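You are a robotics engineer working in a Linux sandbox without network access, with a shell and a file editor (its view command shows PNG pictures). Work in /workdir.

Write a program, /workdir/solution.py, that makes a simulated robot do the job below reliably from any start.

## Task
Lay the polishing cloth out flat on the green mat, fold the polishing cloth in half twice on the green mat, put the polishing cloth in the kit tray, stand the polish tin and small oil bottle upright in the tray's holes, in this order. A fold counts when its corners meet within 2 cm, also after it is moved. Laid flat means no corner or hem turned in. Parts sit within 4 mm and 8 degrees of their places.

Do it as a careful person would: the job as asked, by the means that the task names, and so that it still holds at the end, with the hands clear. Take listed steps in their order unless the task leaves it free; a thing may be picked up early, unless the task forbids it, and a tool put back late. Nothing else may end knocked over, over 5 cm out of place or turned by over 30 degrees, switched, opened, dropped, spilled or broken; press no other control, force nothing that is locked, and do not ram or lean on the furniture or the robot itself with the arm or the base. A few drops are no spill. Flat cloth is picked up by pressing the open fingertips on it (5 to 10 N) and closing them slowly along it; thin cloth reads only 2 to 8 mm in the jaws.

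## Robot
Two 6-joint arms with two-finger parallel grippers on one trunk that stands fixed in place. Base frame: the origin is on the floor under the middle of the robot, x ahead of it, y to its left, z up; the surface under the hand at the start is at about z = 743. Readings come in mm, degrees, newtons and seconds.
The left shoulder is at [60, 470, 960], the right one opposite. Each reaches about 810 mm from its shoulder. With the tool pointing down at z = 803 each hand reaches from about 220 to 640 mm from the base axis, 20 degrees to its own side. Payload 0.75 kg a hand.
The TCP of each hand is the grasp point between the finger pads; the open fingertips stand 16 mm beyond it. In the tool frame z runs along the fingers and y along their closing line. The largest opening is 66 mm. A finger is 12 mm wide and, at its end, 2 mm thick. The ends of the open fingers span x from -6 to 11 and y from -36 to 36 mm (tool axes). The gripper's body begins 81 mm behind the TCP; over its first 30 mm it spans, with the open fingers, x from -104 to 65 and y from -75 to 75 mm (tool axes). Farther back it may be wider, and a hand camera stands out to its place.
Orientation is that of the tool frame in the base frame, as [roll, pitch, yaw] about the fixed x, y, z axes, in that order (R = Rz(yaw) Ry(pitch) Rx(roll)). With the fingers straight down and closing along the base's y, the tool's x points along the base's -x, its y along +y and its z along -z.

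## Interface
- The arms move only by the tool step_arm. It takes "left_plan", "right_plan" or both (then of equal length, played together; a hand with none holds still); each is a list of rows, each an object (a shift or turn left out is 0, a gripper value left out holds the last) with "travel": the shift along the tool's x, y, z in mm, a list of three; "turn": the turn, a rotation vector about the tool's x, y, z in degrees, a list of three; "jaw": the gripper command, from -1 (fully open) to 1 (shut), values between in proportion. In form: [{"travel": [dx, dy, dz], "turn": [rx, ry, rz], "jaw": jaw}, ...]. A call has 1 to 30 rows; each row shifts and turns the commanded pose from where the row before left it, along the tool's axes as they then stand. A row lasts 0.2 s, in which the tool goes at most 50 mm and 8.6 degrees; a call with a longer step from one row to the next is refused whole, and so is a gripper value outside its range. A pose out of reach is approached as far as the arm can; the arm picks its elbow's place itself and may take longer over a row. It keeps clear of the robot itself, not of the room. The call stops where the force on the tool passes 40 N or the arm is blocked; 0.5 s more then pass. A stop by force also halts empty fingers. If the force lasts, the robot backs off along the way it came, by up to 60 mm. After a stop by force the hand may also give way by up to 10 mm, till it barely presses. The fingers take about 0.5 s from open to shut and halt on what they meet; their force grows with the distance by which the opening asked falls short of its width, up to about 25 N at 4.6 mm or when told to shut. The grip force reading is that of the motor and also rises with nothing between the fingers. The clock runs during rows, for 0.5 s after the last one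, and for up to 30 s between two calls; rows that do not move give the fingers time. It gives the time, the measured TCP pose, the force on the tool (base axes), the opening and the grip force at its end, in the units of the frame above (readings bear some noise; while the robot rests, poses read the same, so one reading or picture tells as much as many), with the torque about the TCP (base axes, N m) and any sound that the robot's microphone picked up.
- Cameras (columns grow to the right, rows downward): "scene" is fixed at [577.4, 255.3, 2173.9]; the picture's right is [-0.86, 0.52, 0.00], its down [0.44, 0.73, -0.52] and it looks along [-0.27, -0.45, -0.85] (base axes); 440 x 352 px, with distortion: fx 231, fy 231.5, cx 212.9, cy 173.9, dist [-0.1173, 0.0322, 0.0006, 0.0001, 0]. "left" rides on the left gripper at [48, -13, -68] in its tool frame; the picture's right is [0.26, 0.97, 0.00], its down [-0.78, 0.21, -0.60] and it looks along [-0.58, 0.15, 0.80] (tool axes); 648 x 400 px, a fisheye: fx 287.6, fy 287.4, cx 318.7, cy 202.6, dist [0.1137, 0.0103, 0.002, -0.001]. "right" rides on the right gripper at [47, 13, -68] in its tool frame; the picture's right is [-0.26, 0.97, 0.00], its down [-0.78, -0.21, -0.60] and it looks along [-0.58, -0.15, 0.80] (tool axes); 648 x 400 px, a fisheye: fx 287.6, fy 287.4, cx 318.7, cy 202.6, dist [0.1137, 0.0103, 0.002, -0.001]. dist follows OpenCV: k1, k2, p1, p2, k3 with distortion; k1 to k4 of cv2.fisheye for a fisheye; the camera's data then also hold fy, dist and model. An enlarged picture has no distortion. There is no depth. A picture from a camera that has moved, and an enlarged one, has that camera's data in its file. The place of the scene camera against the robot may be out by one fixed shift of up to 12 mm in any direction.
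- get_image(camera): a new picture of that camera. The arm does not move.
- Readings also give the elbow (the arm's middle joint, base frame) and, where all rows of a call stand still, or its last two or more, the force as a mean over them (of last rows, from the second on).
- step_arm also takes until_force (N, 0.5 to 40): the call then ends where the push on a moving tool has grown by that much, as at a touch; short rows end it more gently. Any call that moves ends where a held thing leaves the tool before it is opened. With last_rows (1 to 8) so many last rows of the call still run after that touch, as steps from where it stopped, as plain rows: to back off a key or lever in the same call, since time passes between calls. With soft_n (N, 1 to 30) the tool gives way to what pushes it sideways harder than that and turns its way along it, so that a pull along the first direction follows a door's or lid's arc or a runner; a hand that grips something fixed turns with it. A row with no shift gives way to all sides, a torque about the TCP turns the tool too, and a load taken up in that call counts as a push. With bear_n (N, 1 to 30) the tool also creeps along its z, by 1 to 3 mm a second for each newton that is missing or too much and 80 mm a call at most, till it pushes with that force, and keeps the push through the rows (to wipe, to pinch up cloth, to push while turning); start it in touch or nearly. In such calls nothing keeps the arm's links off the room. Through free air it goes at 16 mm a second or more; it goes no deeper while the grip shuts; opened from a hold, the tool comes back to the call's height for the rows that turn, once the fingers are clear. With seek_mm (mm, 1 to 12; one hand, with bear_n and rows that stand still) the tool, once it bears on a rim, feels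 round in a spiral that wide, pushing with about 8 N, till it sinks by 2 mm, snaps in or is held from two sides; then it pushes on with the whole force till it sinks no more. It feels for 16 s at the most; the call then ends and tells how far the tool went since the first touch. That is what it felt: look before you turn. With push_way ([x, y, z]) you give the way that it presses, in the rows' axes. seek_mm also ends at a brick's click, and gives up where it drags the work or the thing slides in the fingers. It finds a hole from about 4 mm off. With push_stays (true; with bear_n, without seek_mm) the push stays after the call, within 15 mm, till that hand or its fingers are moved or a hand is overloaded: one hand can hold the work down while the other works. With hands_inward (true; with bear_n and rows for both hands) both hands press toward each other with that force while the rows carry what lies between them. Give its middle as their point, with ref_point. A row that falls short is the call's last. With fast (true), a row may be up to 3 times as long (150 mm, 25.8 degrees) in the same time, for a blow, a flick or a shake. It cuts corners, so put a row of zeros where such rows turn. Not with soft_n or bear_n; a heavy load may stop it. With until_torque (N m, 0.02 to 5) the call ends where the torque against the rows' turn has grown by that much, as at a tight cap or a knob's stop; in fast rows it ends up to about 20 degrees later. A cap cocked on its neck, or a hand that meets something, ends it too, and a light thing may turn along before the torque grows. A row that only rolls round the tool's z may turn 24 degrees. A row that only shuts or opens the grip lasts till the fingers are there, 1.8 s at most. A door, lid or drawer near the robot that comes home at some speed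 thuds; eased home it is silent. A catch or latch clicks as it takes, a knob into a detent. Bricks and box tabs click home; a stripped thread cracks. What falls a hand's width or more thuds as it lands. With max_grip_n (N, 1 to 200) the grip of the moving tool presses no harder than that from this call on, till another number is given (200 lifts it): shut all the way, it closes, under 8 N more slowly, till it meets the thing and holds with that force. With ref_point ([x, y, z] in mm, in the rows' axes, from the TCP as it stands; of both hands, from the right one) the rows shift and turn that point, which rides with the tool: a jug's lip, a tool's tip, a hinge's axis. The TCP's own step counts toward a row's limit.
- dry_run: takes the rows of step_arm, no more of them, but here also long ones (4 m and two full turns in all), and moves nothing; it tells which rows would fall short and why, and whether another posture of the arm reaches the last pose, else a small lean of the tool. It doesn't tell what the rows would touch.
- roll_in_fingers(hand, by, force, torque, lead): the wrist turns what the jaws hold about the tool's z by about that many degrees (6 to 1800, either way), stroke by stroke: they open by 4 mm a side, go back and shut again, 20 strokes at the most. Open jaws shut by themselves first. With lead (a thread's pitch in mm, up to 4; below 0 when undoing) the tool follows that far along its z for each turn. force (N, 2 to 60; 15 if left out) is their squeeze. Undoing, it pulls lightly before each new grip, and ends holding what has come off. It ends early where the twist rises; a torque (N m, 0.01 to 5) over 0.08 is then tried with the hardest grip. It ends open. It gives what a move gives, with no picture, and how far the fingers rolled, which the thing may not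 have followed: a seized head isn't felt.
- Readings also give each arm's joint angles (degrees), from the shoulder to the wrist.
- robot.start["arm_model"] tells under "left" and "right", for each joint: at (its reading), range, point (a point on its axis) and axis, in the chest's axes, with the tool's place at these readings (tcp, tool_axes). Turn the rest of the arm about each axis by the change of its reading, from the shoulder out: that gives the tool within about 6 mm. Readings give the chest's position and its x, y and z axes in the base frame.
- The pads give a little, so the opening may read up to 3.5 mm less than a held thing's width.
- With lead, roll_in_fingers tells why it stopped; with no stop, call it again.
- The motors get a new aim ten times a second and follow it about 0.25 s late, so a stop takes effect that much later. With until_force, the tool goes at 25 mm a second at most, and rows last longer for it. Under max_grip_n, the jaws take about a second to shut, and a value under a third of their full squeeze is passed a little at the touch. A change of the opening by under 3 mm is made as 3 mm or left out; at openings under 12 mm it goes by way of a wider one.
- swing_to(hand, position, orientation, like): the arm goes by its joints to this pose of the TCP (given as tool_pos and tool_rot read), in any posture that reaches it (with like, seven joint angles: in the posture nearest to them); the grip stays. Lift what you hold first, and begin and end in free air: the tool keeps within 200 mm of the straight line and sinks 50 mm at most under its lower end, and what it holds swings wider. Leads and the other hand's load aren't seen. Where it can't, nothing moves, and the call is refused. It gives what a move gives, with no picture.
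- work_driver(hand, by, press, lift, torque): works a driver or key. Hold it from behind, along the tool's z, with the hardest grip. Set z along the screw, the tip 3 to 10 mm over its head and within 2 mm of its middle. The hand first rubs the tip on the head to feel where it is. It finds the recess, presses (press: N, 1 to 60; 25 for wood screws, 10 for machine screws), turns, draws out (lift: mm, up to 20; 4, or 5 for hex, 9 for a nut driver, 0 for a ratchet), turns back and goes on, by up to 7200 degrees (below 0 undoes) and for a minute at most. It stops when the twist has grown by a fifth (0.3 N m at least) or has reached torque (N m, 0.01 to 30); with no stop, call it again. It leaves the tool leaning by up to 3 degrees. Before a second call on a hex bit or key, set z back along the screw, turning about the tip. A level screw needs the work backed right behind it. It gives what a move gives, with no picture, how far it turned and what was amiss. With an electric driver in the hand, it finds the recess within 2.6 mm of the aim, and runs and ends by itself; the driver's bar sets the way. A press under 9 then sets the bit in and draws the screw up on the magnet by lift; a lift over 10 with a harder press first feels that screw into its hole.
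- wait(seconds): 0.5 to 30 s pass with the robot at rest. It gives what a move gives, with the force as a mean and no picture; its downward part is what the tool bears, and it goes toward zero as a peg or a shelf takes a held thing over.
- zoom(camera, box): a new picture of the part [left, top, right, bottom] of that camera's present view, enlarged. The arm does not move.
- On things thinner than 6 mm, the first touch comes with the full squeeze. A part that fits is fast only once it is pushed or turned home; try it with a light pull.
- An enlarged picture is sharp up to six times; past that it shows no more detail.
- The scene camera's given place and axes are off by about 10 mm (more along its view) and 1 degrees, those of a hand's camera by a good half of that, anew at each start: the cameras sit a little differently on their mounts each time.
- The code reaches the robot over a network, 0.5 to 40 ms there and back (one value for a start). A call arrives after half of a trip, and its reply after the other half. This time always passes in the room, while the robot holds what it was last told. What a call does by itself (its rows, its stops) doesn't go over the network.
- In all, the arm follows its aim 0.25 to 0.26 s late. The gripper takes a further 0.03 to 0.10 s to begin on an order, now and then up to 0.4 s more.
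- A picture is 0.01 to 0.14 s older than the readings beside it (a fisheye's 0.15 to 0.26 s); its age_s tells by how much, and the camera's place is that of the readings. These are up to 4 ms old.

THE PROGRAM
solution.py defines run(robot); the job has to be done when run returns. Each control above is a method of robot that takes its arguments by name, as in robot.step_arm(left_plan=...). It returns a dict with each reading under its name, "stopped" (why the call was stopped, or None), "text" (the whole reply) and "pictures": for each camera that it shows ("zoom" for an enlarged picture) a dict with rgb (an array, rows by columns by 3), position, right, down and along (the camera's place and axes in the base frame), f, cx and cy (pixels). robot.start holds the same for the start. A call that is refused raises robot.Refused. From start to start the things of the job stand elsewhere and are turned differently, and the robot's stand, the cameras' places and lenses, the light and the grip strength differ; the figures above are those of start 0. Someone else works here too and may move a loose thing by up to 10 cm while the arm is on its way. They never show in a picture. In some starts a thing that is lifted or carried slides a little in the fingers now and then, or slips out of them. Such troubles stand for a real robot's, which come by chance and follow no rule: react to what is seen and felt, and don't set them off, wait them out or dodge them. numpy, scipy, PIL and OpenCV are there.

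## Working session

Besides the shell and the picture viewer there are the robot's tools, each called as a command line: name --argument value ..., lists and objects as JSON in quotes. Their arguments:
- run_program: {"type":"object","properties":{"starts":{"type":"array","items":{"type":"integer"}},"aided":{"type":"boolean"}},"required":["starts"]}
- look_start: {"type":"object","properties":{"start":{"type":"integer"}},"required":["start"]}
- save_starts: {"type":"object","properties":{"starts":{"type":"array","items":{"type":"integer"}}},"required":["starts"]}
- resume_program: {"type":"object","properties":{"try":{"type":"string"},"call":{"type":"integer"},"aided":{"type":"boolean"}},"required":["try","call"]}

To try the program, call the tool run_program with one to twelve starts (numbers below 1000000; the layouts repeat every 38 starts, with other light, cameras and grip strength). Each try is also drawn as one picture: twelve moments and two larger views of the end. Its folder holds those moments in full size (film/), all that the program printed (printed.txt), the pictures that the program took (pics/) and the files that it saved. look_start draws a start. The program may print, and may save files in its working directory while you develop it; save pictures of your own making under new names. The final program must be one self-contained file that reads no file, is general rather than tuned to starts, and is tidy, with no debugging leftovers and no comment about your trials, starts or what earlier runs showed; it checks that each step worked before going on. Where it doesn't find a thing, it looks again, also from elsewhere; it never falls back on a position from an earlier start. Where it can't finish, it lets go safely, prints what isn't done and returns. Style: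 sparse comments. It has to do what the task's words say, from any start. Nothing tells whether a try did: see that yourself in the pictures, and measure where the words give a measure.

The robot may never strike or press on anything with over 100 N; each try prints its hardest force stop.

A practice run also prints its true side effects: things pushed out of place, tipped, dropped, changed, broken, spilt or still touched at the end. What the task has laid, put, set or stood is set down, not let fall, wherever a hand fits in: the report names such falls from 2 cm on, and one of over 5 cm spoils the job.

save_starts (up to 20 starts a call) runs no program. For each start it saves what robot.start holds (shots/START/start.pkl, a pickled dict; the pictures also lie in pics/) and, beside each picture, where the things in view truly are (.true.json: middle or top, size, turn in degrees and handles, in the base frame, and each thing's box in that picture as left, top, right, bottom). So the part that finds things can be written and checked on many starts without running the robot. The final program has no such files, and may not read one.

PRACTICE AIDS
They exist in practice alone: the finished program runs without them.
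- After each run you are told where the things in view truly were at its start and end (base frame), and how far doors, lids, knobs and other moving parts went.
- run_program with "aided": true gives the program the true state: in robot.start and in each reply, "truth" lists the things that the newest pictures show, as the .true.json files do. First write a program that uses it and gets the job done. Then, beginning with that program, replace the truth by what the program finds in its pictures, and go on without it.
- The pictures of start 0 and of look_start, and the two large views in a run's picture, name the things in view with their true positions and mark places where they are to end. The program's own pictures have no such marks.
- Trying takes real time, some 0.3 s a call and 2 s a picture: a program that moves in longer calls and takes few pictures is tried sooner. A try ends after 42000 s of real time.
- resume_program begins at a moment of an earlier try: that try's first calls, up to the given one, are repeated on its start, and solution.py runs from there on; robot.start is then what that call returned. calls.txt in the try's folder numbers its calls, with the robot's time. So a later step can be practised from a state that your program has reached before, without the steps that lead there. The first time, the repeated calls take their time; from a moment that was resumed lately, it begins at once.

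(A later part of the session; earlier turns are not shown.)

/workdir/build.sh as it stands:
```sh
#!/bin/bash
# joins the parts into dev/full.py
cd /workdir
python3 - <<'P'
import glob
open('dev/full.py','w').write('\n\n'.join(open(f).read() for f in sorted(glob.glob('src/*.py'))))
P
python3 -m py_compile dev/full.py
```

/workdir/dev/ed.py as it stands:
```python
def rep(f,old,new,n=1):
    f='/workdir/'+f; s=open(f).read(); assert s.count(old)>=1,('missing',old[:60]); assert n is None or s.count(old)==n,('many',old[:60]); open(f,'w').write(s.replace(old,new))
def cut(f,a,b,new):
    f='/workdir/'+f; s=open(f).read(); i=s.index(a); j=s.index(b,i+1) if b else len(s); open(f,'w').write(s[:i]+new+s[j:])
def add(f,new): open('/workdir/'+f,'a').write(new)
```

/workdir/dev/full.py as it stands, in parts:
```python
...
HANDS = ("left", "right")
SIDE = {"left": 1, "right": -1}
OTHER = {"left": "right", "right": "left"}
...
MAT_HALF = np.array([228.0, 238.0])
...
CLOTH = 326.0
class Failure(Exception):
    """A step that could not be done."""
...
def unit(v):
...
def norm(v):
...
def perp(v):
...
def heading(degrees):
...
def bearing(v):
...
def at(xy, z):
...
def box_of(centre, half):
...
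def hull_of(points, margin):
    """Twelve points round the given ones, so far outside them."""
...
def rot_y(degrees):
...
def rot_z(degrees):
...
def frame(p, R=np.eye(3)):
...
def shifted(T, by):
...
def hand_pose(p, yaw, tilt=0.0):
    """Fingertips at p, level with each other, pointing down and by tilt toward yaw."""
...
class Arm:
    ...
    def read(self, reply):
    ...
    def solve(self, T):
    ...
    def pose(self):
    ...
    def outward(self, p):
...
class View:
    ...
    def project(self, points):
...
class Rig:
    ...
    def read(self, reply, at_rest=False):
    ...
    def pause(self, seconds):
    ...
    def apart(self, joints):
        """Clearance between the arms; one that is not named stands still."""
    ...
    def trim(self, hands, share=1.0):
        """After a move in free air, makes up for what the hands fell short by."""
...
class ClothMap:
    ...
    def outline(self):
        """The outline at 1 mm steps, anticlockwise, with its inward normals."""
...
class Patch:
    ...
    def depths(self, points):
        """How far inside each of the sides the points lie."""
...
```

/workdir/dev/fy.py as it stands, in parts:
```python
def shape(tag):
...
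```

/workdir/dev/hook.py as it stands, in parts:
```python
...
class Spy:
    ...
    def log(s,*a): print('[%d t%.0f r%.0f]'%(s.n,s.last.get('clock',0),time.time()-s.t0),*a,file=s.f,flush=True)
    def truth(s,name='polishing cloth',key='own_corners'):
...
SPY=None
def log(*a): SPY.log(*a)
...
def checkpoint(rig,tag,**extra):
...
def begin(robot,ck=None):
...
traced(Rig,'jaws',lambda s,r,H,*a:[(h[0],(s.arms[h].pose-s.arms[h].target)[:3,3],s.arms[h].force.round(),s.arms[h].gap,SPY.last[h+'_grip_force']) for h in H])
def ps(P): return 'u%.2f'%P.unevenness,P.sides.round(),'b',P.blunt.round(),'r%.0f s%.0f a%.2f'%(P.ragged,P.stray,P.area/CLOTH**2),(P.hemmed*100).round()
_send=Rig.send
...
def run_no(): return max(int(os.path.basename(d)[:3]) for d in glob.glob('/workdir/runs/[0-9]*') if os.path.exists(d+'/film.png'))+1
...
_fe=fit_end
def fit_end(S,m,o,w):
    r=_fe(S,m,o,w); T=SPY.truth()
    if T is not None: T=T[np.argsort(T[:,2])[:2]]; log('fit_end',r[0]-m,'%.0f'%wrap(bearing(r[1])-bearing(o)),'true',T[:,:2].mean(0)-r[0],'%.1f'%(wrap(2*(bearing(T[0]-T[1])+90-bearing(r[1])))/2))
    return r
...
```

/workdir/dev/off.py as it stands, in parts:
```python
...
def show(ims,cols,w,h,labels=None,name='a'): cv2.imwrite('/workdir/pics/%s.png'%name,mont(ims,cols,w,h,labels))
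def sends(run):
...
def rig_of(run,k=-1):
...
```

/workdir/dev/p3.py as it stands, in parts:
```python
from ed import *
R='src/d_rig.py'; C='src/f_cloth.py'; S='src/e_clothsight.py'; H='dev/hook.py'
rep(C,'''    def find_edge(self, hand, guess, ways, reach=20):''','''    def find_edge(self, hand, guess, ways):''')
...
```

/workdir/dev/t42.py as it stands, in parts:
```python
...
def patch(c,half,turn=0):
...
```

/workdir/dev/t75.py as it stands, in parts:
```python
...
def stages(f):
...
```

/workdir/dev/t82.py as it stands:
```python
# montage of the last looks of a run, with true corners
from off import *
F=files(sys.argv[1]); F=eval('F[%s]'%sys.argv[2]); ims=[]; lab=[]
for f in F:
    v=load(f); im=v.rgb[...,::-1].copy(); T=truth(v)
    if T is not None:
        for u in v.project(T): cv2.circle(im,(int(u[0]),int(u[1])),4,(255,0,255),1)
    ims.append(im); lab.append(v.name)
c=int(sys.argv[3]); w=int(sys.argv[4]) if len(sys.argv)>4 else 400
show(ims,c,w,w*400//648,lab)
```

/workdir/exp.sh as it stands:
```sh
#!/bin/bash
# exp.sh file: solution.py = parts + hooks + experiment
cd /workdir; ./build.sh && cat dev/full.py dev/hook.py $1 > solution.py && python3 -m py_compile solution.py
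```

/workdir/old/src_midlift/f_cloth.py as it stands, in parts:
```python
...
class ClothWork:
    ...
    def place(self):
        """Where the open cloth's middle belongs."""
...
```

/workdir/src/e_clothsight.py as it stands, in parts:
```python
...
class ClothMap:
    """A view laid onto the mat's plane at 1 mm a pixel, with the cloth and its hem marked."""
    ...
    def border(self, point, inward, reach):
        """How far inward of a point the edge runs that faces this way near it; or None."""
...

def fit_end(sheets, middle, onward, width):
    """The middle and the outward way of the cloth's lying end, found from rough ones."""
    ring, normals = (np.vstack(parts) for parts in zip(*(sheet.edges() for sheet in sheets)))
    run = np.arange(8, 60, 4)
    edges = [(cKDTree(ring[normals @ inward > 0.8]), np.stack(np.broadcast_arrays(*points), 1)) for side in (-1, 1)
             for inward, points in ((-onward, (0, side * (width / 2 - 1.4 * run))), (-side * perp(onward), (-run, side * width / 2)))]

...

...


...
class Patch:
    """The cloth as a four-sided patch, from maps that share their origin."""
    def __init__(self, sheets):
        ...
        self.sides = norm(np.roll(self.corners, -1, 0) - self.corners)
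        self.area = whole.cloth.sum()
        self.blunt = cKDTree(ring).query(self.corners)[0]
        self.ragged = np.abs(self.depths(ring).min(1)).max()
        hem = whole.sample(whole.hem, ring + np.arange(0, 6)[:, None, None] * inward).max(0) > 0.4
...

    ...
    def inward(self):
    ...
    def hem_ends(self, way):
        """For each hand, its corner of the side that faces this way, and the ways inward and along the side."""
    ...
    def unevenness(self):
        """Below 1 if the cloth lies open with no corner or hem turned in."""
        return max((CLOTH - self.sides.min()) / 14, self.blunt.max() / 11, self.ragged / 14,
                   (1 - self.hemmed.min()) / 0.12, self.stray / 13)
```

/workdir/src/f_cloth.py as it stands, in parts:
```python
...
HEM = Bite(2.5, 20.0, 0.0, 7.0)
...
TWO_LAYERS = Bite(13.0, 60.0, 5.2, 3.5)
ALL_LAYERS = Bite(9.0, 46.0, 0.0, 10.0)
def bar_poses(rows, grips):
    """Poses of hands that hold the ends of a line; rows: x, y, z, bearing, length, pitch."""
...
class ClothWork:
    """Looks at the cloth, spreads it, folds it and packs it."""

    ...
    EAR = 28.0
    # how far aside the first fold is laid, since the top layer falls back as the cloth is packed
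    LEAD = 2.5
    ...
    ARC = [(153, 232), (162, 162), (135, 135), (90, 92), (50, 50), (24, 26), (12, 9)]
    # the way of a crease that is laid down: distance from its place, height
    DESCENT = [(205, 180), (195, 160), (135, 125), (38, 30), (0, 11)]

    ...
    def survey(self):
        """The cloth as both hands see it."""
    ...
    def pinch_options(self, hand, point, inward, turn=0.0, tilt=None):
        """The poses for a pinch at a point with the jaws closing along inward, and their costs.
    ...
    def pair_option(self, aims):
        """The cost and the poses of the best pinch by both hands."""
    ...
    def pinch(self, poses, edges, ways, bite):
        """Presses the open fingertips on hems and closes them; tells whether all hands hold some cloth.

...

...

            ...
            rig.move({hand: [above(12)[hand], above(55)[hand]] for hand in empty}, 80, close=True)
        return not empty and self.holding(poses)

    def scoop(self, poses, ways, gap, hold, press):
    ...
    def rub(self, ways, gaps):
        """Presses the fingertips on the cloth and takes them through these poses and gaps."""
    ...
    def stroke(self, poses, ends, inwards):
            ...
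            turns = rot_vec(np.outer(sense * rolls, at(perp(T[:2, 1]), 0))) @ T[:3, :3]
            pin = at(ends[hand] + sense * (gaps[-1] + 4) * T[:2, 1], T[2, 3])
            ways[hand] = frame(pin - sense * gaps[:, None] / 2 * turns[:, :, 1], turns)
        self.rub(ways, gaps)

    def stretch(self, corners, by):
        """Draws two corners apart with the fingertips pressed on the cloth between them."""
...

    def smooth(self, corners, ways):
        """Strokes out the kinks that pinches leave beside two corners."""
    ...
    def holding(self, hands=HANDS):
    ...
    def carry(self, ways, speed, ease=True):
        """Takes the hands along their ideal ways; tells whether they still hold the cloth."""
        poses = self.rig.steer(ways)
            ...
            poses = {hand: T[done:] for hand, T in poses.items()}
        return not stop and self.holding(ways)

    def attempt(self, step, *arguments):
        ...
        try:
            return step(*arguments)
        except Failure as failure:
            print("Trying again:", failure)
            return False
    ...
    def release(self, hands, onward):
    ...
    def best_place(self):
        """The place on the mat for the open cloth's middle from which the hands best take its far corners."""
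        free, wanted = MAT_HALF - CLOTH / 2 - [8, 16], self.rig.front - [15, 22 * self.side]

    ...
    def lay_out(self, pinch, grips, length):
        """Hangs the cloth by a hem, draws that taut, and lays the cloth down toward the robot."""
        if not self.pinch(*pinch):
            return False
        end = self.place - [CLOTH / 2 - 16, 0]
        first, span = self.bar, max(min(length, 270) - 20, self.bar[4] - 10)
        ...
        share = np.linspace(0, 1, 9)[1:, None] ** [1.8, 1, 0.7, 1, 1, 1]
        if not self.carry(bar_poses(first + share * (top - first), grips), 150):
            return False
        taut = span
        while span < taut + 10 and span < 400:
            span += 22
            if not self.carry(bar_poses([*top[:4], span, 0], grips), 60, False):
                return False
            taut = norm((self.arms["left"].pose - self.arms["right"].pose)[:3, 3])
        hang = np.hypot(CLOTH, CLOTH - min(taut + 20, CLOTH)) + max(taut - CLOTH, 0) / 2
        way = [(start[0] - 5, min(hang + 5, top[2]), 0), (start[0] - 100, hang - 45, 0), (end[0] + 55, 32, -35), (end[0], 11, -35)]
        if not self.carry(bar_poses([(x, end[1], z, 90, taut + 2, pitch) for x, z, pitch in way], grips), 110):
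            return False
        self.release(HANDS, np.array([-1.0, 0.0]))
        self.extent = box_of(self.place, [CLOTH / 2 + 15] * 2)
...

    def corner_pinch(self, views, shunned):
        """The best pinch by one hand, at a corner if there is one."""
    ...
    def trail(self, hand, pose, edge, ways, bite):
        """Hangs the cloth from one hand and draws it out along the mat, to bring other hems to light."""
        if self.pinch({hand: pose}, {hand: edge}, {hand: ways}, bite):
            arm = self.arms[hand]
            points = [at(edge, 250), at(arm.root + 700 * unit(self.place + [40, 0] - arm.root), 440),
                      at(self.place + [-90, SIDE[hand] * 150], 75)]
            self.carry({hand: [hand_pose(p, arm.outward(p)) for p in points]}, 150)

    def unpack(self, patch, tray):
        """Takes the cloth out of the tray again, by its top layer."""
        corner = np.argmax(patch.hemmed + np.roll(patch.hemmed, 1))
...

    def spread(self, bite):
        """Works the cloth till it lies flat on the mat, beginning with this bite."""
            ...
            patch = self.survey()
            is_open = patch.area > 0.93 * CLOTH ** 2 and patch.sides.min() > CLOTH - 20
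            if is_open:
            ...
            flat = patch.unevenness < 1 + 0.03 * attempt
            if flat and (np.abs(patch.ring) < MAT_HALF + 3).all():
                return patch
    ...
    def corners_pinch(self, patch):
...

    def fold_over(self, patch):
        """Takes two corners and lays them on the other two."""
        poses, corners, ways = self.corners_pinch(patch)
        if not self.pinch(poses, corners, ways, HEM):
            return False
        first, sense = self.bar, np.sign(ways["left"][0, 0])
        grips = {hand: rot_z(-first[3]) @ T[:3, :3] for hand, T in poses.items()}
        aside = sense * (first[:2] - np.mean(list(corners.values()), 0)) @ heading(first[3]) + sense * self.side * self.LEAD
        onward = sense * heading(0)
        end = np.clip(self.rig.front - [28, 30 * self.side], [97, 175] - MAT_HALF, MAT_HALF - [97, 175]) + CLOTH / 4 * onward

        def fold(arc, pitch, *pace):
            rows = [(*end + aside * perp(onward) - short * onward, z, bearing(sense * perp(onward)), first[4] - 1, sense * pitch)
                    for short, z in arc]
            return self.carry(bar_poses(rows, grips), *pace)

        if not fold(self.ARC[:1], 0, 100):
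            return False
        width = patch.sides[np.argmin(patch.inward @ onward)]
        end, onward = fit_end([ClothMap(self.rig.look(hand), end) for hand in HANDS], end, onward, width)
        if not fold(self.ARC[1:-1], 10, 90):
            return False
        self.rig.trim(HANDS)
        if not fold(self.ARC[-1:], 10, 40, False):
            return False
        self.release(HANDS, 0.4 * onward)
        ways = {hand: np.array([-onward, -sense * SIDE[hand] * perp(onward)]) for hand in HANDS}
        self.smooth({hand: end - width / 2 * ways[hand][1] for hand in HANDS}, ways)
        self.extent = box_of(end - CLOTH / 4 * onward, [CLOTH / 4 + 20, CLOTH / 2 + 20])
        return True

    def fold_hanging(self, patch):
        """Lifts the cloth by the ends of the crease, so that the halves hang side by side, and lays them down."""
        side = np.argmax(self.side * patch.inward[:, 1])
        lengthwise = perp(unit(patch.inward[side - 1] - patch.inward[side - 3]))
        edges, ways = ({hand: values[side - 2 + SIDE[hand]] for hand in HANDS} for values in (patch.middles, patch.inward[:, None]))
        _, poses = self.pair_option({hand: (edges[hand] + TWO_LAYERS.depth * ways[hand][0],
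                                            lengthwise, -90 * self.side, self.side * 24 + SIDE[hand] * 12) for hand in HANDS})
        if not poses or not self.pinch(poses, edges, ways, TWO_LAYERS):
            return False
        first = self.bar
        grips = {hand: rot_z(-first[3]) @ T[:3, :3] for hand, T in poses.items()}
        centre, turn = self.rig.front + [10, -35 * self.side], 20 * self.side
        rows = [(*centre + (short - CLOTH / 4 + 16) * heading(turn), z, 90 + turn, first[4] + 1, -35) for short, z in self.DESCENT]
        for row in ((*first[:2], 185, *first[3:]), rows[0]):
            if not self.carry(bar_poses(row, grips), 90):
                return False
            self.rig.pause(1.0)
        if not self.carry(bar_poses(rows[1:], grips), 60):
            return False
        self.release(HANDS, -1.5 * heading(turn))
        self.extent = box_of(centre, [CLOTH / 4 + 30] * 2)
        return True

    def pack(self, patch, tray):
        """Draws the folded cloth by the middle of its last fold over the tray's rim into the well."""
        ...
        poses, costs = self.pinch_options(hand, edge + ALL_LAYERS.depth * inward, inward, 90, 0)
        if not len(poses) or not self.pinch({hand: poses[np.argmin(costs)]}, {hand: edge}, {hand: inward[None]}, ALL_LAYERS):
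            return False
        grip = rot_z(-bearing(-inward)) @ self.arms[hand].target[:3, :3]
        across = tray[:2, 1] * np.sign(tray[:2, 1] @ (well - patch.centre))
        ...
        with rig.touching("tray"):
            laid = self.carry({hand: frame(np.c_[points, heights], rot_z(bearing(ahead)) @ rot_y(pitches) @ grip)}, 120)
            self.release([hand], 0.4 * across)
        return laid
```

resume_program --try "095_start11" --call 258 --aided true

```text
start 11: the program ran to its end; ended at 469 s after 51 calls; force stops 0; side effects: none; picture: runs/101_start11/film.png
truly, at the start (base frame, mm): polishing cloth middle [401.0, -46.0, 757.0], its own corners [[327.0, 48.0, 744.0], [412.0, -49.0, 744.0], [512.0, -138.0, 744.0], [331.0, -57.0, 744.0]], 27% lying open; green mat top [393.0, 31.0, 743.0], turned -90.0 degrees; kit tray top [314.0, -354.0, 745.0], turned -90.0 degrees; polish tin middle [355.0, 324.0, 754.0], turned 81.0 degrees; small oil bottle middle [434.0, 327.0, 777.0], turned 94.0 degrees; kit tray middle [353.0, -354.0, 755.0], turned -90.0 degrees
truly, at the end (base frame, mm): polishing cloth middle [405.0, 32.0, 745.0], its own corners [[317.0, 191.0, 744.0], [330.0, -133.0, 749.0], [332.0, -133.0, 751.0], [323.0, 188.0, 746.0]], 51% lying open; green mat top [393.0, 31.0, 743.0], turned -90.0 degrees; kit tray top [314.0, -354.0, 745.0], turned -90.0 degrees; polish tin middle [355.0, 324.0, 754.0], turned 81.0 degrees; small oil bottle middle [434.0, 327.0, 777.0], turned 94.0 degrees; kit tray middle [353.0, -354.0, 755.0], turned -90.0 degrees
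true -22 seen -8 [321. 319. 320. 311.] [ 8.  1. 17.  1.] r4
true -16 seen -3 [323. 323. 320. 317.] [ 8.  1. 16.  1.] r4
strip [-6.  3. -2.] [-2.  0. -2.] [1. 3. 6. 8.]
```

```bash
cd /workdir/dev && cat > t85.py <<'E'
from off import *
R=[]
for d in sorted(glob.glob('/workdir/runs/%s/'%sys.argv[1])):
    S=sends(d.split('/')[-2]); prev={}
    for s in S:
        h=s['h']
        if 'stroke' in s['by'] and 'move' not in s['by'] and 'jaws' not in s['by'] and 'swing' not in s['by']:
            p=prev[h]; w=unit((s['T']-p['T'])[:2,3]); R.append([(p['P']-p['T'])[:2,3]@w,(s['P']-s['T'])[:2,3]@w,(s['P']-s['T'])[:2,3]@perp(w),(s['P']-s['T'])[2,3],s['gap']])
        prev[h]=s
R=np.array(R); print(len(R),R.mean(0),R.std(0))
E
python3 t85.py '095*'
```

```text
480 [ 0.14 -2.29  0.06  1.44 63.67] [1.14 1.76 2.76 1.07 0.53]
```

```bash
cd /workdir/dev && python3 - <<'E'
from ed import *
f='src/f_cloth.py'
cut(f,'    # how far aside the first fold','    # the way of a crease','''    # how far aside the first fold is laid, since the bottom layer falls back as the second one is laid down
    LEAD = 0.0
    # the way of a hem that is folded over and drawn taut: distance short of the other hem, height, share of an advance
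    ARC = [(162, 162, 1), (135, 135, 1.3), (90, 92, 1.2), (50, 50, 0.7), (24, 26, 0.25), (12, 12, 0), (-6, 12, 0)]
''')
rep(f,'''and closes them; tells whether all hands hold some cloth.''','''and closes them, so that each hand holds some cloth.''')
rep(f,'''        return not empty and self.holding(poses)
''','''        if empty or not self.holding(poses):
            raise Failure("the fingers did not take the cloth")
''')
rep(f,'''        """Takes the hands along their ideal ways; tells whether they still hold the cloth."""''','''        """Takes the hands, with the cloth in them, along their ideal ways."""''')
rep(f,'''        return not stop and self.holding(ways)
''','''        if stop or not self.holding(ways):
            raise Failure("the cloth slipped, or an arm was stopped")
''')
rep(f,'''            return step(*arguments)
''','''            step(*arguments)
            return True
''')
cut(f,'        if not self.pinch(*pinch):','        end = self.place - [CLOTH / 2 - 16','        self.pinch(*pinch)\n')
cut(f,'        if not self.carry(bar_poses(first + share','    def corner_pinch','''        self.carry(bar_poses(first + share * (top - first), grips), 150)
        taut = span
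        while span < taut + 10 and span < 400:
            span += 22
            self.carry(bar_poses([*top[:4], span, 0], grips), 60, False)
            taut = norm((self.arms["left"].pose - self.arms["right"].pose)[:3, 3])
        hang = np.hypot(CLOTH, CLOTH - min(taut + 20, CLOTH)) + max(taut - CLOTH, 0) / 2
        way = [(start[0] - 5, min(hang + 5, top[2]), 0), (start[0] - 100, hang - 45, 0), (end[0] + 55, 32, -35), (end[0], 11, -35)]
        self.carry(bar_poses([(x, end[1], z, 90, taut + 2, pitch) for x, z, pitch in way], grips), 110)
        self.release(HANDS, np.array([-1.0, 0.0]))
        self.extent = box_of(self.place, [CLOTH / 2 + 15] * 2)

''')
cut(f,'        if self.pinch({hand: pose}','    def unpack','''        arm = self.arms[hand]
        self.pinch({hand: pose}, {hand: edge}, {hand: ways}, bite)
        points = [at(edge, 250), at(arm.root + 700 * unit(self.place + [40, 0] - arm.root), 440),
                  at(self.place + [-90, SIDE[hand] * 150], 75)]
        self.carry({hand: [hand_pose(p, arm.outward(p)) for p in points]}, 150)

''')
rep(f,'''            pin = at(ends[hand] + sense * (gaps[-1] + 4) * T[:2, 1], T[2, 3])
            ways[hand] = frame(pin - sense * gaps[:, None] / 2 * turns[:, :, 1], turns)''','''            pin = at(ends[hand] + sense * (gaps[-1] + 7) * T[:2, 1], T[2, 3])
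            ways[hand] = frame(pin - sense * 0.55 * gaps[:, None] * turns[:, :, 1], turns)''')
cut(f,'    def fold_over(self','    def fold_hanging','''    def fold_over(self, patch):
        """Takes two corners and lays them on the other two.

        The layers do not slide on each other, so the hem is tried till it comes out even when taut."""
        rig = self.rig
        poses, corners, ways = self.corners_pinch(patch)
        self.pinch(poses, corners, ways, HEM)
        first, sense = self.bar, np.sign(ways["left"][0, 0])
        grips = {hand: rot_z(-first[3]) @ T[:3, :3] for hand, T in poses.items()}
        aside = sense * ((first[:2] - np.mean(list(corners.values()), 0)) @ heading(first[3]) - self.side * self.LEAD)
        width = patch.sides[np.argmin(sense * patch.inward[:, 0])]
        middle = np.clip(rig.front - [10, 30 * self.side], [110, 175] - MAT_HALF, MAT_HALF - [110, 175])
        planned = middle + [sense * CLOTH / 4, 0], sense * heading(0)
        advances = np.zeros(2)

        def fold(end, onward, arc, *pace):
            rows = [(*end + aside * perp(onward) - short * onward, z, bearing(sense * perp(onward)), first[4] + 3, sense * 10 * (z < 200))
                    for short, z, _ in arc]
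            shifts = np.outer(np.array(arc)[:, 2], at(onward, 0))
            self.carry({hand: shifted(T, advance * shifts) for (hand, T), advance in zip(bar_poses(rows, grips).items(), advances)}, *pace)

        def look(end, onward, bare):
            return fit_end([ClothMap(rig.look(hand), end) for hand in HANDS], end, onward, width, bare)

        for tolerance in (3.5, 4, 4.5, 5.5, np.inf):
            fold(*planned, [(153, 232, 0)], 100)
            lying = look(*planned, 56)
            fold(*lying, self.ARC, 90)
            taut = np.array([self.arms[hand].pose[:2, 3] for hand in HANDS])
            fold(*lying, [(28, 34, 0)], 60, False)
            end, onward = look(lying[0] + 12 * lying[1], lying[1], 26)
            shorts = (end - taut) @ onward - 8.5
            if np.abs(shorts).max() < tolerance:
                break
            advances = np.clip(advances + 1.8 * shorts, -30, 45)
            fold(end, onward, [(135, 135, 0)], 120)
        rig.trim(HANDS)
        fold(end, onward, [(10, 9, 0)], 40, False)
        self.release(HANDS, 0.1 * onward)
        ways = {hand: np.array([-onward, -sense * SIDE[hand] * perp(onward)]) for hand in HANDS}
        self.smooth({hand: end - width / 2 * ways[hand][1] for hand in HANDS}, ways)
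        self.extent = box_of(end - CLOTH / 4 * onward, [CLOTH / 4 + 20, CLOTH / 2 + 20])

''')
cut(f,'        if not poses or not self.pinch(poses, edges, ways, TWO','        first = self.bar\n        grips = {hand: rot_z(-first[3]) @ T[:3, :3] for hand, T in poses.items()}\n        centre','''        if not poses:
            raise Failure("the middle of the folded cloth is out of reach")
        self.pinch(poses, edges, ways, TWO_LAYERS)
''')
cut(f,'            if not self.carry(bar_poses(row, grips), 90)','    def pack','''            self.carry(bar_poses(row, grips), 90)
            self.rig.pause(1.0)
        self.carry(bar_poses(rows[1:], grips), 60)
        self.release(HANDS, -1.5 * heading(turn))
        self.extent = box_of(centre, [CLOTH / 4 + 30] * 2)

''')
cut(f,'        if not len(poses) or not self.pinch(','        grip = rot_z(-bearing(-inward))','''        if not len(poses):
            raise Failure("the folded cloth is out of reach")
        self.pinch({hand: poses[np.argmin(costs)]}, {hand: edge}, {hand: inward[None]}, ALL_LAYERS)
''')
cut(f,'            laid = self.carry(',None,'''            try:
                self.carry({hand: frame(np.c_[points, heights], rot_z(bearing(ahead)) @ rot_y(pitches) @ grip)}, 120)
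            finally:
                self.release([hand], 0.4 * across)
''')
f='src/e_clothsight.py'
rep(f,'''def fit_end(sheets, middle, onward, width):
    """The middle and the outward way of the cloth's lying end, found from rough ones."""''','''def fit_end(sheets, middle, onward, width, bare):
    """The middle and the outward way of the cloth's lying end, of which so much is bare, found from rough ones."""''')
rep(f,'run = np.arange(8, 60, 4)','run = np.linspace(6, bare, 13)')
rep(f,'1.4 * run','1.6 * run')
f='dev/hook.py'
rep(f,'def fit_end(S,m,o,w):\n    r=_fe(S,m,o,w)','def fit_end(S,m,o,*w):\n    r=_fe(S,m,o,*w)')
rep(f,"    if T is not None: T=T[np.argsort(T[:,2])[:2]]; log('fit_end'","    F=sys._getframe(2).f_locals\n    if w[1]<40: log('shorts',(r[0]-F['taut'])@r[1]-8.5,'adv',F['advances'])\n    if T is not None: T=T[np.argsort(-T[:,:2]@o)[:2]]; log('fit_end'")
E
cd .. && ./build.sh && cd dev && cat > t86.py <<'E'
from off import *
for run in('095_start13','095_start9'):
  rig=rig_of(run); W=ClothWork(rig); s=W.side
  for y in(0,30,55):
    print(s,'y',y,end=': ')
    for x in(385,400,415,430,445):
        o=[]
        for ang in(-8,0,8):
            c=rig.front+[x-430,-y*s]; u=heading(ang*s)
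            aims={h:(c+SIDE[h]*-s*69*u,perp(u)*s,-90*s,s*24+SIDE[h]*12) for h in HANDS}
            poses,costs=zip(*(W.pinch_options(h,*aims[h]) for h in HANDS)); l,r=(W.arms[h].solve(T) for h,T in zip(HANDS,poses)); A=rig.apart({'left':l[:,None],'right':r}); o.append(int(A.max()) if A.size else -99)
        print(x,o,end=' ')
    print()
E
python3 t86.py
```

```text
1 y 0: 385 [8, 8, 8] 400 [3, 3, -8] 415 [10, 10, 6] 430 [3, 20, 17] 445 [-13, 3, 1] 
1 y 30: 385 [21, 8, 5] 400 [35, 18, 8] 415 [43, 28, 27] 430 [38, 31, 30] 445 [31, 31, 25] 
1 y 55: 385 [25, 14, 8] 400 [26, 21, 21] 415 [41, 41, 36] 430 [47, 47, 38] 445 [38, 38, -99] 
-1 y 0: 385 [21, 8, -8] 400 [3, 3, 3] 415 [10, 10, 5] 430 [3, 3, 3] 445 [-30, -13, 1] 
-1 y 30: 385 [21, 21, 18] 400 [31, 31, 8] 415 [34, 31, 26] 430 [38, 31, 30] 445 [31, 31, 25] 
-1 y 55: 385 [35, 26, 21] 400 [39, 21, 21] 415 [47, 36, 36] 430 [47, 47, -99] 445 [38, 38, -99] 
```

```bash
cd /workdir/dev && python3 - <<'E'
from ed import *
f='src/f_cloth.py'
rep(f,'rig.front - [10, 30 * self.side]','rig.front + [5, -42 * self.side]')
cut(f,'            is_open = patch.area','            if flat and (np.abs','''            is_open = patch.area > 0.93 * CLOTH ** 2 and patch.unevenness < 3
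            patch = self.neaten(patch) if is_open else patch
            flat = patch.unevenness < 1 + 0.03 * attempt
''')
rep(f,'''    def spread(self, bite):''','''    def neaten(self, patch):
        """Smooths the corners of the open cloth and pulls it square; returns it as it then lies."""
        for way in (heading(0), heading(180)):
            self.attempt(self.smooth, *patch.hem_ends(way))
        for _ in range(3):
            if abs(patch.skew) > 4:
                self.attempt(self.stretch, patch.corners[int(patch.skew > 0)::2], abs(patch.skew) + 14)
            patch = self.survey()
            if abs(patch.skew) < 6 or patch.unevenness > 1.5:
                break
        return patch

    def spread(self, bite):''')
rep('src/e_clothsight.py','''        self.area = whole.cloth.sum()
        self.blunt''','''        self.skew = np.subtract(*norm(self.corners[:2] - self.corners[2:]))
        self.area = whole.cloth.sum()
        self.blunt''')
rep('dev/hook.py',"'r%.0f s%.0f a%.2f'%(P.ragged,P.stray,P.area/CLOTH**2)","'r%.0f s%.0f a%.2f k%.0f'%(P.ragged,P.stray,P.area/CLOTH**2,P.skew)")
E
cd .. && ./build.sh && cd dev && cat > t87.py <<'E'
# corner crops of flat checkpoints
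from t75 import *
A=[]
for f in sorted(sum([glob.glob('/workdir/runs/%s/log.txt'%p) for p in sys.argv[1].split(',')],[])):
    run=f.split('/')[-2]
    for k,n,C in stages(f):
        if k!='flat': continue
        P=pickle.load(open('/workdir/runs/%s/ck_%s.pkl'%(run,n),'rb'))[4]['P']; C=C[[np.argmin(norm(C[:,:2]-c)) for c in P.corners]]
        for i in range(4):
            d=unit(P.centre-P.corners[i]); tuck=(C[i,:2]-P.corners[i])@d; ax=P.inward[[i,i-1]]
            g=np.moveaxis(np.mgrid[-10:30:.5,-10:30:.5],0,-1)@ax+P.corners[i]
            im=np.hstack([cv2.remap(s.view.rgb[...,::-1].copy(),s.view.project(np.dstack([g,np.full(g.shape[:2],2)])).astype(np.float32),None,cv2.INTER_LINEAR) for s in P.sheets])
            r=[((s.points()-P.corners[i])@d).min() for s in P.sheets]
            A.append((tuck,im,'t%.0f z%.0f b%.0f %.0f %.0f'%(tuck,C[i,2],P.blunt[i],*r),P.blunt[i]))
A=[a for a in A if a[0]>7.5 or a[3]>5]; A.sort(key=lambda a:-a[0]); print(len(A))
show([a[1] for a in A],8,190,95,[a[2] for a in A])
E
python3 t87.py '095*,086*'
```

```text
55
```

View /workdir/pics/a.png

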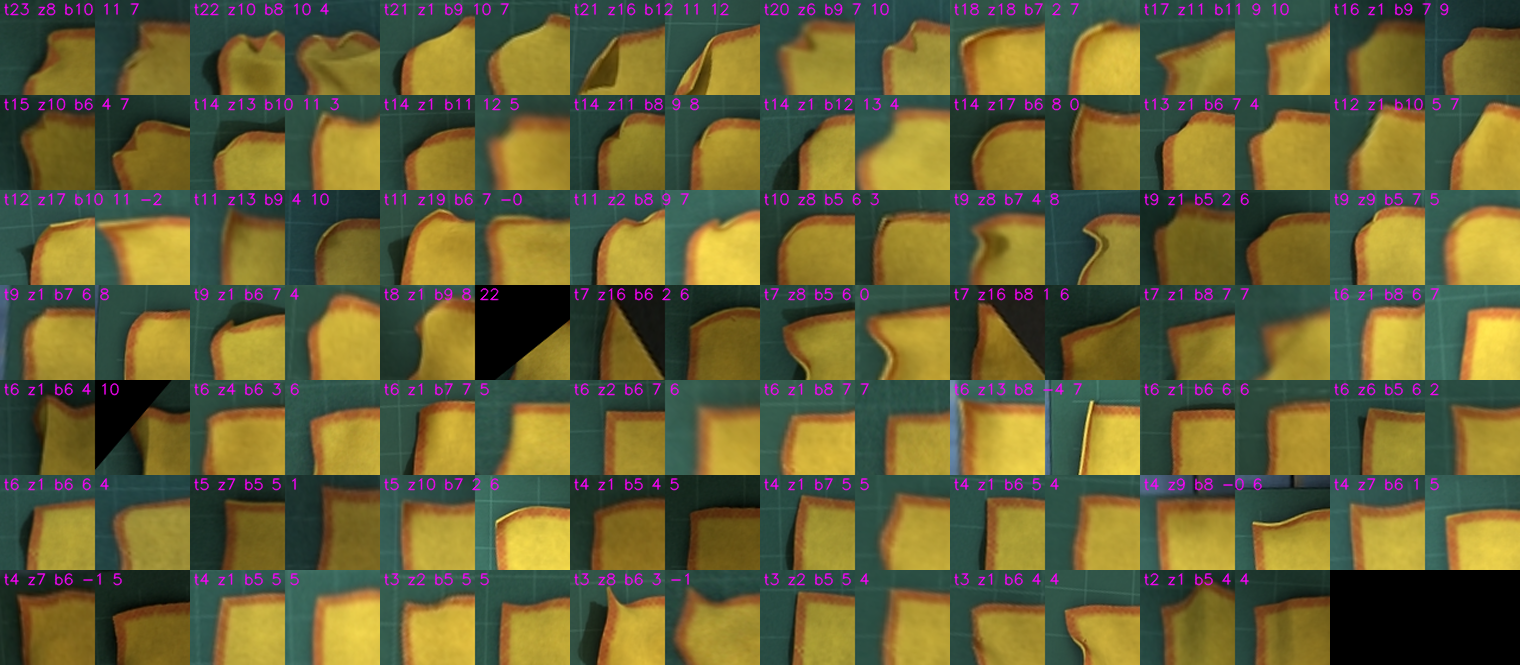

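```bash
cd /workdir/dev && cat > t87.py <<'E'
from t75 import *
A=[]
for f in sorted(sum([glob.glob('/workdir/runs/%s/log.txt'%p) for p in sys.argv[1].split(',')],[])):
    run=f.split('/')[-2]
    for k,n,C in stages(f):
        if k!='flat': continue
        P=pickle.load(open('/workdir/runs/%s/ck_%s.pkl'%(run,n),'rb'))[4]['P']; C=C[[np.argmin(norm(C[:,:2]-c)) for c in P.corners]]
        for i in range(4):
            d=unit(P.centre-P.corners[i]); tuck=(C[i,:2]-P.corners[i])@d; r=[]
            for ring in(P.ring,*(s.outline()[0] for s in P.sheets)):
                uv=P.depths(ring[norm(ring-P.corners[i])<32])[:,[i,i-1]]; r.append((uv.sum(1).min()-uv.min(0).sum())/2**.5)
            A.append((tuck,C[i,2],P.blunt[i],r[0],min(r[1:])))
A=np.array(A)
for name,m in(('tucked',(A[:,0]>8.5)&(A[:,1]<4)|(A[:,0]>14.5)),('raised',(A[:,0]>8.5)&(A[:,0]<=14.5)&(A[:,1]>=4)),('fine',A[:,0]<=8.5)):
    for j,t in((2,'b'),(3,'local'),(4,'best view')): print(name,t,m.sum(),np.sort(A[m,j]).round(1)[-22:].tolist())
E
python3 t87.py '095*,086*'
```

```text
Traceback (most recent call last):
  File "/workdir/dev/t87.py", line 11, in <module>
    uv=P.depths(ring[norm(ring-P.corners[i])<32])[:,[i,i-1]]; r.append((uv.sum(1).min()-uv.min(0).sum())/2**.5)
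                                                                        ~~~~~~~~~~~~~^^
ValueError: zero-size array to reduction operation minimum which has no identity
```

```bash
cd /workdir/dev && sed -i 's/ring\[norm(ring-P.corners\[i\])<32\]/ring[np.argsort(norm(ring-P.corners[i]))[:56]]/' t87.py && python3 t87.py '095*,086*'
```

```text
tucked b 17 [4.9, 6.2, 6.4, 6.4, 7.0, 7.0, 7.9, 8.3, 9.0, 9.0, 9.5, 9.8, 9.8, 10.7, 10.9, 11.6, 11.6]
tucked local 17 [4.9, 6.2, 6.7, 7.1, 7.5, 8.6, 9.1, 9.2, 9.5, 9.6, 9.7, 10.0, 10.7, 11.8, 12.2, 12.4, 14.2]
tucked best view 17 [3.9, 4.5, 6.2, 7.2, 7.3, 7.9, 8.5, 8.5, 8.6, 8.9, 9.0, 9.2, 9.6, 10.3, 10.6, 12.1, 13.6]
raised b 9 [4.7, 5.4, 6.4, 6.4, 7.0, 8.5, 8.6, 10.2, 10.5]
raised local 9 [5.9, 6.1, 6.9, 7.5, 7.7, 7.9, 8.0, 8.9, 9.9]
raised best view 9 [2.8, 3.0, 3.3, 3.5, 3.9, 5.5, 5.8, 6.9, 8.6]
fine b 202 [5.4, 5.5, 5.5, 5.6, 5.9, 5.9, 5.9, 6.0, 6.0, 6.1, 6.3, 6.5, 6.7, 6.8, 6.9, 7.6, 7.7, 8.0, 8.2, 8.4, 8.5, 8.7]
fine local 202 [4.9, 4.9, 4.9, 5.0, 5.0, 5.1, 5.1, 5.2, 5.3, 5.4, 5.5, 5.6, 5.7, 5.8, 6.2, 6.3, 6.4, 6.5, 6.8, 6.9, 9.1, 9.1]
fine best view 202 [3.8, 3.8, 3.9, 3.9, 3.9, 3.9, 4.0, 4.0, 4.0, 4.1, 4.1, 4.3, 4.5, 4.5, 4.7, 4.9, 5.1, 5.3, 5.4, 5.6, 6.0, 9.4]
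```

```bash
cd /workdir/dev && python3 - <<'E'
from ed import *
f='src/e_clothsight.py'
rep(f,'''        self.blunt = cKDTree(ring).query(self.corners)[0]
''','''        tips = np.array([self.depths(ring[near])[:, [k, k - 1]] for k, near in enumerate(cKDTree(ring).query(self.corners, 56)[1])])
        self.blunt = (tips.sum(2).min(1) - tips.min(1).sum(1)) / np.sqrt(2)
''')
rep(f,'self.blunt.max() / 11','self.blunt.max() / 6.5')
f='src/f_cloth.py'
cut(f,'    def stretch(self','    def smooth(self','''    def stretch(self, patch):
        """Draws the ends of the open cloth's shorter diagonal apart, and toward their places on the mat."""
        corners = dict(zip(HANDS, sorted(patch.corners[int(patch.skew > 0)::2], key=lambda corner: -corner[1])))
        gain, aims, slides = abs(patch.skew) / 2 + 7, {}, {}
        for hand, corner in corners.items():
            half = (corner - corners[OTHER[hand]]) / 2
            slides[hand] = np.clip(self.place + norm(half) * unit(np.sign(half)) - corner, -30, 30) + gain * unit(half)
            aims[hand] = corner - 45 * unit(half) + slides[hand] / 2, perp(unit(half))
        _, poses = self.pair_option(aims)
        if poses:
            self.rub({hand: np.array([shifted(T, at(share * slides[hand], 0)) for share in np.r_[-0.5:0.5:7j, 0.5]])
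                      for hand, T in poses.items()}, np.full(8, 20))

''')
rep(f,'MAT_HALF - CLOTH / 2 - [8, 16]','MAT_HALF - CLOTH / 2 - [12, 16]')
cut(f,'        for _ in range(3):\n            if abs(patch.skew) > 4','    def spread','''        for _ in range(3):
            if self.misfit(patch) > 0.7:
                self.attempt(self.stretch, patch)
            patch = self.survey()
            if self.misfit(patch) < 1 or patch.unevenness > 1.5:
                break
        return patch

    def misfit(self, patch):
        """Below 1 if the open cloth lies square and in its place."""
        return max(abs(patch.skew) / 6, (np.abs(patch.corners - self.place).max() - CLOTH / 2) / 12)

''')
E
cd .. && cat > dev/e31.py <<'E'
def dg(C): return norm(C[0]-C[2])-norm(C[1]-C[3])
def tdg(P):
    T=SPY.truth(); o=[np.argmin(norm(T[:,:2]-c)) for c in P.corners]; T=T[o]; print('true %.0f seen %.0f'%(dg(T[:,:2]),dg(P.corners)),norm(T-np.roll(T,1,0)).round(),T[:,2],'u%.2f'%P.unevenness); return o
def strip(W,o):
    P=W.survey(); T=SPY.truth()[o]; print('strip side',W.side,'L',(T[2]-T[3]),'R',(T[1]-T[0]),T[:,2],P.centre-W.rig.front); checkpoint(W.rig,'strip',P=P); print(SPY.n); return P
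_log=log
def log(*a):
    _log(*a)
    if a[0] in('shorts',): print(*a)
CK=['095_start25/ck_437.pkl','095_start37/ck_456.pkl','095_start32/ck_735.pkl','095_start13/ck_633.pkl']
@guarded
def run(robot):
    global SNAP
    SNAP=False
    rig=begin(robot,CK[run_no()-102]); W=ClothWork(rig); SPY.get_image(camera='scene'); P=Patch(SPY.extra['P'].sheets)
    W.extent=hull_of(P.ring,20); o=tdg(P)
    for k in range(3):
        if W.misfit(P)<(1 if k else .7): break
        W.attempt(W.stretch,P); P=W.survey(); o=tdg(P); print(P.centre-W.place)
    checkpoint(rig,'flat',P=P); print(SPY.n); W.attempt(W.fold_over,P); strip(W,o)
E
./exp.sh dev/e31.py
```

```text
(no output)
```

resume_program --try "095_start25" --call 437 --aided true

```text
start 25: the program ran to its end; ended at 818 s after 97 calls; force stops 0; side effects: none; picture: runs/102_start25/film.png
truly, at the start (base frame, mm): polishing cloth middle [459.0, 85.0, 756.0], its own corners [[372.0, 138.0, 744.0], [453.0, 63.0, 744.0], [587.0, 59.0, 749.0], [372.0, 69.0, 744.0]], 25% lying open; green mat top [493.0, 81.0, 743.0], turned -90.0 degrees; kit tray top [414.0, -304.0, 745.0], turned -90.0 degrees; polish tin middle [329.0, 388.0, 754.0], turned 165.0 degrees; small oil bottle middle [512.0, 371.0, 777.0], turned 117.0 degrees
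truly, at the end (base frame, mm): polishing cloth middle [395.0, 26.0, 746.0], its own corners [[334.0, 195.0, 750.0], [341.0, 199.0, 745.0], [298.0, -124.0, 745.0], [314.0, -115.0, 766.0]], 50% lying open; green mat top [493.0, 81.0, 743.0], turned -90.0 degrees; kit tray top [414.0, -304.0, 745.0], turned -90.0 degrees; polish tin middle [329.0, 388.0, 754.0], turned 165.0 degrees; small oil bottle middle [512.0, 371.0, 777.0], turned 117.0 degrees; kit tray middle [453.0, -304.0, 755.0], turned -90.0 degrees
true 3 seen 0 [320. 319. 321. 322.] [3. 1. 2. 3.] u0.73
true 1 seen -2 [324. 325. 323. 326.] [3. 1. 2. 3.] u0.56
[ 1.5 -4.7]
450
shorts [-13.5 -15.4] adv [0. 0.]
shorts [ -8.1 -13.2] adv [-24.3 -27.7]
shorts [ -9.1 -16.2] adv [-30. -30.]
shorts [ -9.5 -13.9] adv [-30. -30.]
shorts [ -9.5 -13.2] adv [-30. -30.]
strip side -1 L [-7. -4.  5.] R [16.  9. 21.] [ 2. 23.  7.  2.] [-29.8  26.4]
534
```

resume_program --try "095_start37" --call 456 --aided true

```text
start 37: the program ran to its end; ended at 814 s after 95 calls; force stops 0; side effects: none; picture: runs/103_start37/film.png
truly, at the start (base frame, mm): polishing cloth middle [438.0, -98.0, 761.0], its own corners [[413.0, -5.0, 744.0], [465.0, -107.0, 744.0], [529.0, -173.0, 744.0], [341.0, -104.0, 744.0]], 25% lying open; green mat top [443.0, -19.0, 743.0], turned -90.0 degrees; kit tray top [364.0, -404.0, 745.0], turned -90.0 degrees; polish tin middle [418.0, 273.0, 754.0], turned -32.0 degrees; small oil bottle middle [529.0, 269.0, 777.0], turned 78.0 degrees; kit tray middle [403.0, -404.0, 755.0], turned -90.0 degrees
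truly, at the end (base frame, mm): polishing cloth middle [412.0, -30.0, 745.0], its own corners [[332.0, -190.0, 753.0], [338.0, 131.0, 757.0], [333.0, 130.0, 744.0], [332.0, -192.0, 744.0]], 51% lying open; green mat top [443.0, -19.0, 743.0], turned -90.0 degrees; kit tray top [364.0, -404.0, 745.0], turned -90.0 degrees; polish tin middle [418.0, 273.0, 754.0], turned -32.0 degrees; small oil bottle middle [529.0, 269.0, 777.0], turned 78.0 degrees; kit tray middle [403.0, -404.0, 755.0], turned -90.0 degrees
true -3 seen -1 [322. 317. 315. 316.] [1. 1. 5. 1.] u0.75
true -4 seen -1 [313. 326. 324. 325.] [1. 1. 8. 1.] u0.62
[ 2.4 -5.6]
469
shorts [ 5.8 -6.2] adv [0. 0.]
shorts [ 5.  -3.9] adv [ 10.4 -11.2]
shorts [ 3.6 -3.6] adv [ 19.4 -18.2]
strip side 1 L [ 5.  1. 13.] R [0. 2. 9.] [ 1. 10. 14.  1.] [-17.4 -30.6]
551
```

```bash
cd /workdir/dev && grep -hE "fit_end|pinch" ../runs/102_start25/log.txt | cut -c1-150 | head -6;  grep -hE "fit_end|pinch" ../runs/103_start37/log.txt | cut -c1-150; ls ../runs/102_start25/v/*.png | sed 's/.*\///' | tr '\n' ' '; python3 t82.py '102*' '-8:' 4 380
```

```text
[460 t710 r59] pinch (None, [1.9, 1.9], [('l', [106, 70, 3], -78, 23), ('r', [112, -191, 3], 70, 29)], 'W22')
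[464 t715 r76] fit_end [-11.5  -9.5] 2 true [ 0.3 -0.1] 0.1
[469 t722 r104] fit_end [10.5 -3. ] 1 true [-18.2   4.3] -7.4
[474 t729 r127] fit_end [-7. -6.] 0 true [0.3 0.4] -0.2
[479 t737 r156] fit_end [ 7.  -3.5] 1 true [-17.7   3.9] -7.1
[484 t743 r174] fit_end [-6.5 -5. ] -1 true [0.3 0.4] -0.2
[501 t743 r124] pinch (None, [1.5, 0.9], [('l', [136, 124, 3], -78, 23), ('r', [139, -139, 2], 80, 17)], 'W22')
[505 t748 r139] fit_end [-12.  15.] -3 true [-0.8 -0.3] 0.4
[510 t755 r166] fit_end [-5.5  1. ] 1 true [-0.8 -0.4] 0.1
[515 t762 r184] fit_end [-2. 11.] -2 true [-0.3 -0.3] 0.3
[520 t769 r211] fit_end [-6.  1.] 1 true [-1.3 -0.2] 0.1
[525 t776 r229] fit_end [-3.5 12. ] -2 true [-1.3 -0.3] 0.4
[530 t783 r255] fit_end [-5.5  1. ] 1 true [-1.3 -0.7] 0.1
0447_left.png 0448_right.png 0449_left.png 0450_right.png 0453_left.png 0454_right.png 0463_left.png 0464_right.png 0468_left.png 0469_right.png 0473_left.png 0474_right.png 0478_left.png 0479_right.png 0483_left.png 0484_right.png 0488_left.png 0489_right.png 0493_left.png 0494_right.png 0498_left.png 0499_right.png 0503_left.png 0504_right.png 0508_left.png 0509_right.png 0527_left.png 0528_right.png 0531_left.png 0532_right.png 0533_left.png 0534_right.png 
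```

View /workdir/pics/a.png

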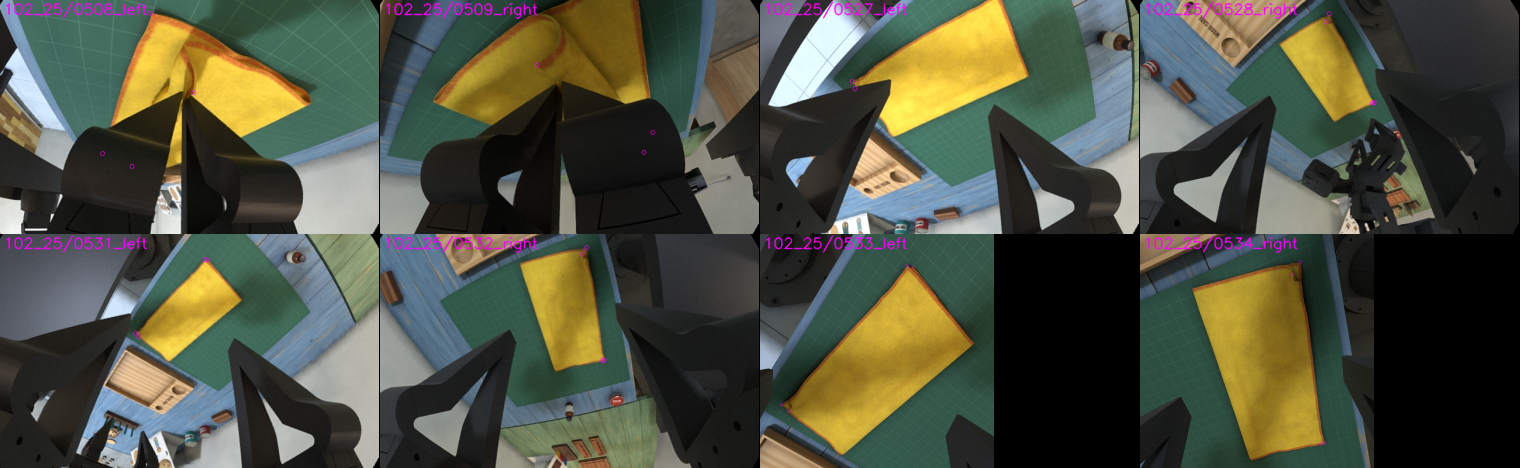

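```bash
cd /workdir/dev && python3 - <<'E'
from ed import *
f='src/f_cloth.py'
cut(f,'        def look(end, onward, bare)','        rig.trim(HANDS)\n        fold(end, onward, [(10','''        for tolerance in (4, 5, 6, np.inf):
            fold(*planned, [(153, 232, 0)], 100)
            end, onward = fit_end([ClothMap(rig.look(hand), middle) for hand in HANDS], *planned, width)
            fold(end, onward, self.ARC, 90)
            taut = np.array([self.arms[hand].pose[:2, 3] for hand in HANDS])
            fold(end, onward, [(24, 26, 0)], 60, False)
            borders = [ClothMap(rig.look(hand), end).border(point + 10 * onward, -onward, 40) for hand, point in zip(HANDS, taut)]
            if None in borders:
                raise Failure("the cloth's other end was not seen")
            shorts = 1.5 - np.array(borders)
            hem = taut + np.outer(shorts + 8.5, onward)
            end, onward = end + ((hem.mean(0) - end) @ onward) * onward, sense * perp(unit(hem[1] - hem[0]))
            if np.abs(shorts).max() < tolerance:
                break
            advances = np.clip(advances + 2 * shorts, -30, 45)
            fold(end, onward, [(135, 135, 0)], 120)
''')
rep(f,'sense * 10 * (z < 200)','sense * self.PITCH * (z < 200)')
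rep(f,'    LEAD = 0.0\n','    LEAD = 0.0\n    PITCH = 10\n')
f='src/e_clothsight.py'
rep(f,'''def fit_end(sheets, middle, onward, width, bare):
    """The middle and the outward way of the cloth's lying end, of which so much is bare, found from rough ones."""''','''def fit_end(sheets, middle, onward, width):
    """The middle and the outward way of the cloth's lying end, found from rough ones."""''')
rep(f,'run = np.linspace(6, bare, 13)','run = np.arange(8, 60, 4)')
rep(f,'1.6 * run','1.4 * run')
f='dev/hook.py'
rep(f,"    F=sys._getframe(2).f_locals\n    if w[1]<40: log('shorts',(r[0]-F['taut'])@r[1]-8.5,'adv',F['advances'])\n","")
add(f,'''_bo=ClothMap.border
def bo_(s,p,i,r):
    v=_bo(s,p,i,r)
    if r==40: log('shorts',None if v is None else round(1.5-v,1))
    return v
ClothMap.border=bo_
''')
E
grep -n "sense \* pitch\|sense \* self.PITCH" ../src/f_cloth.py ../old/f_cloth_072.py | cut -c1-200
```

```text
../src/f_cloth.py:409:            rows = [(*end + aside * perp(onward) - short * onward, z, bearing(sense * perp(onward)), first[4] + 3, sense * self.PITCH * (z < 200))
```

```bash
cd /workdir && python3 - <<'E'
s=open('dev/e31.py').read(); s=s[:s.index("CK=[")]+'''CK=['102_start25/ck_450.pkl','103_start37/ck_469.pkl']
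_sm=ClothWork.smooth
def sm(s,c,w):
    SPY.get_image(camera='scene'); T=SPY.truth()[O]; print('before L',T[2]-T[3],'R',T[1]-T[0],'aim',c['left']-T[3,:2],c['right']-T[0,:2]); _sm(s,c,w)
ClothWork.smooth=sm
@guarded
def run(robot):
    global SNAP,O
    SNAP=False; k=run_no()-104
    rig=begin(robot,CK[k%2]); W=ClothWork(rig); SPY.get_image(camera='scene'); P=SPY.extra['P']; O=tdg(P)
    W.PITCH=35; W.EAR=[28,50][k//2]
    W.attempt(W.fold_over,P); strip(W,O)
'''
s=s.replace("if a[0] in('shorts',): print(*a)","if a[0] in('shorts',): print(a[1],end=' ')")
open('dev/e31.py','w').write(s)
E
./exp.sh dev/e31.py
```

```text
(no output)
```

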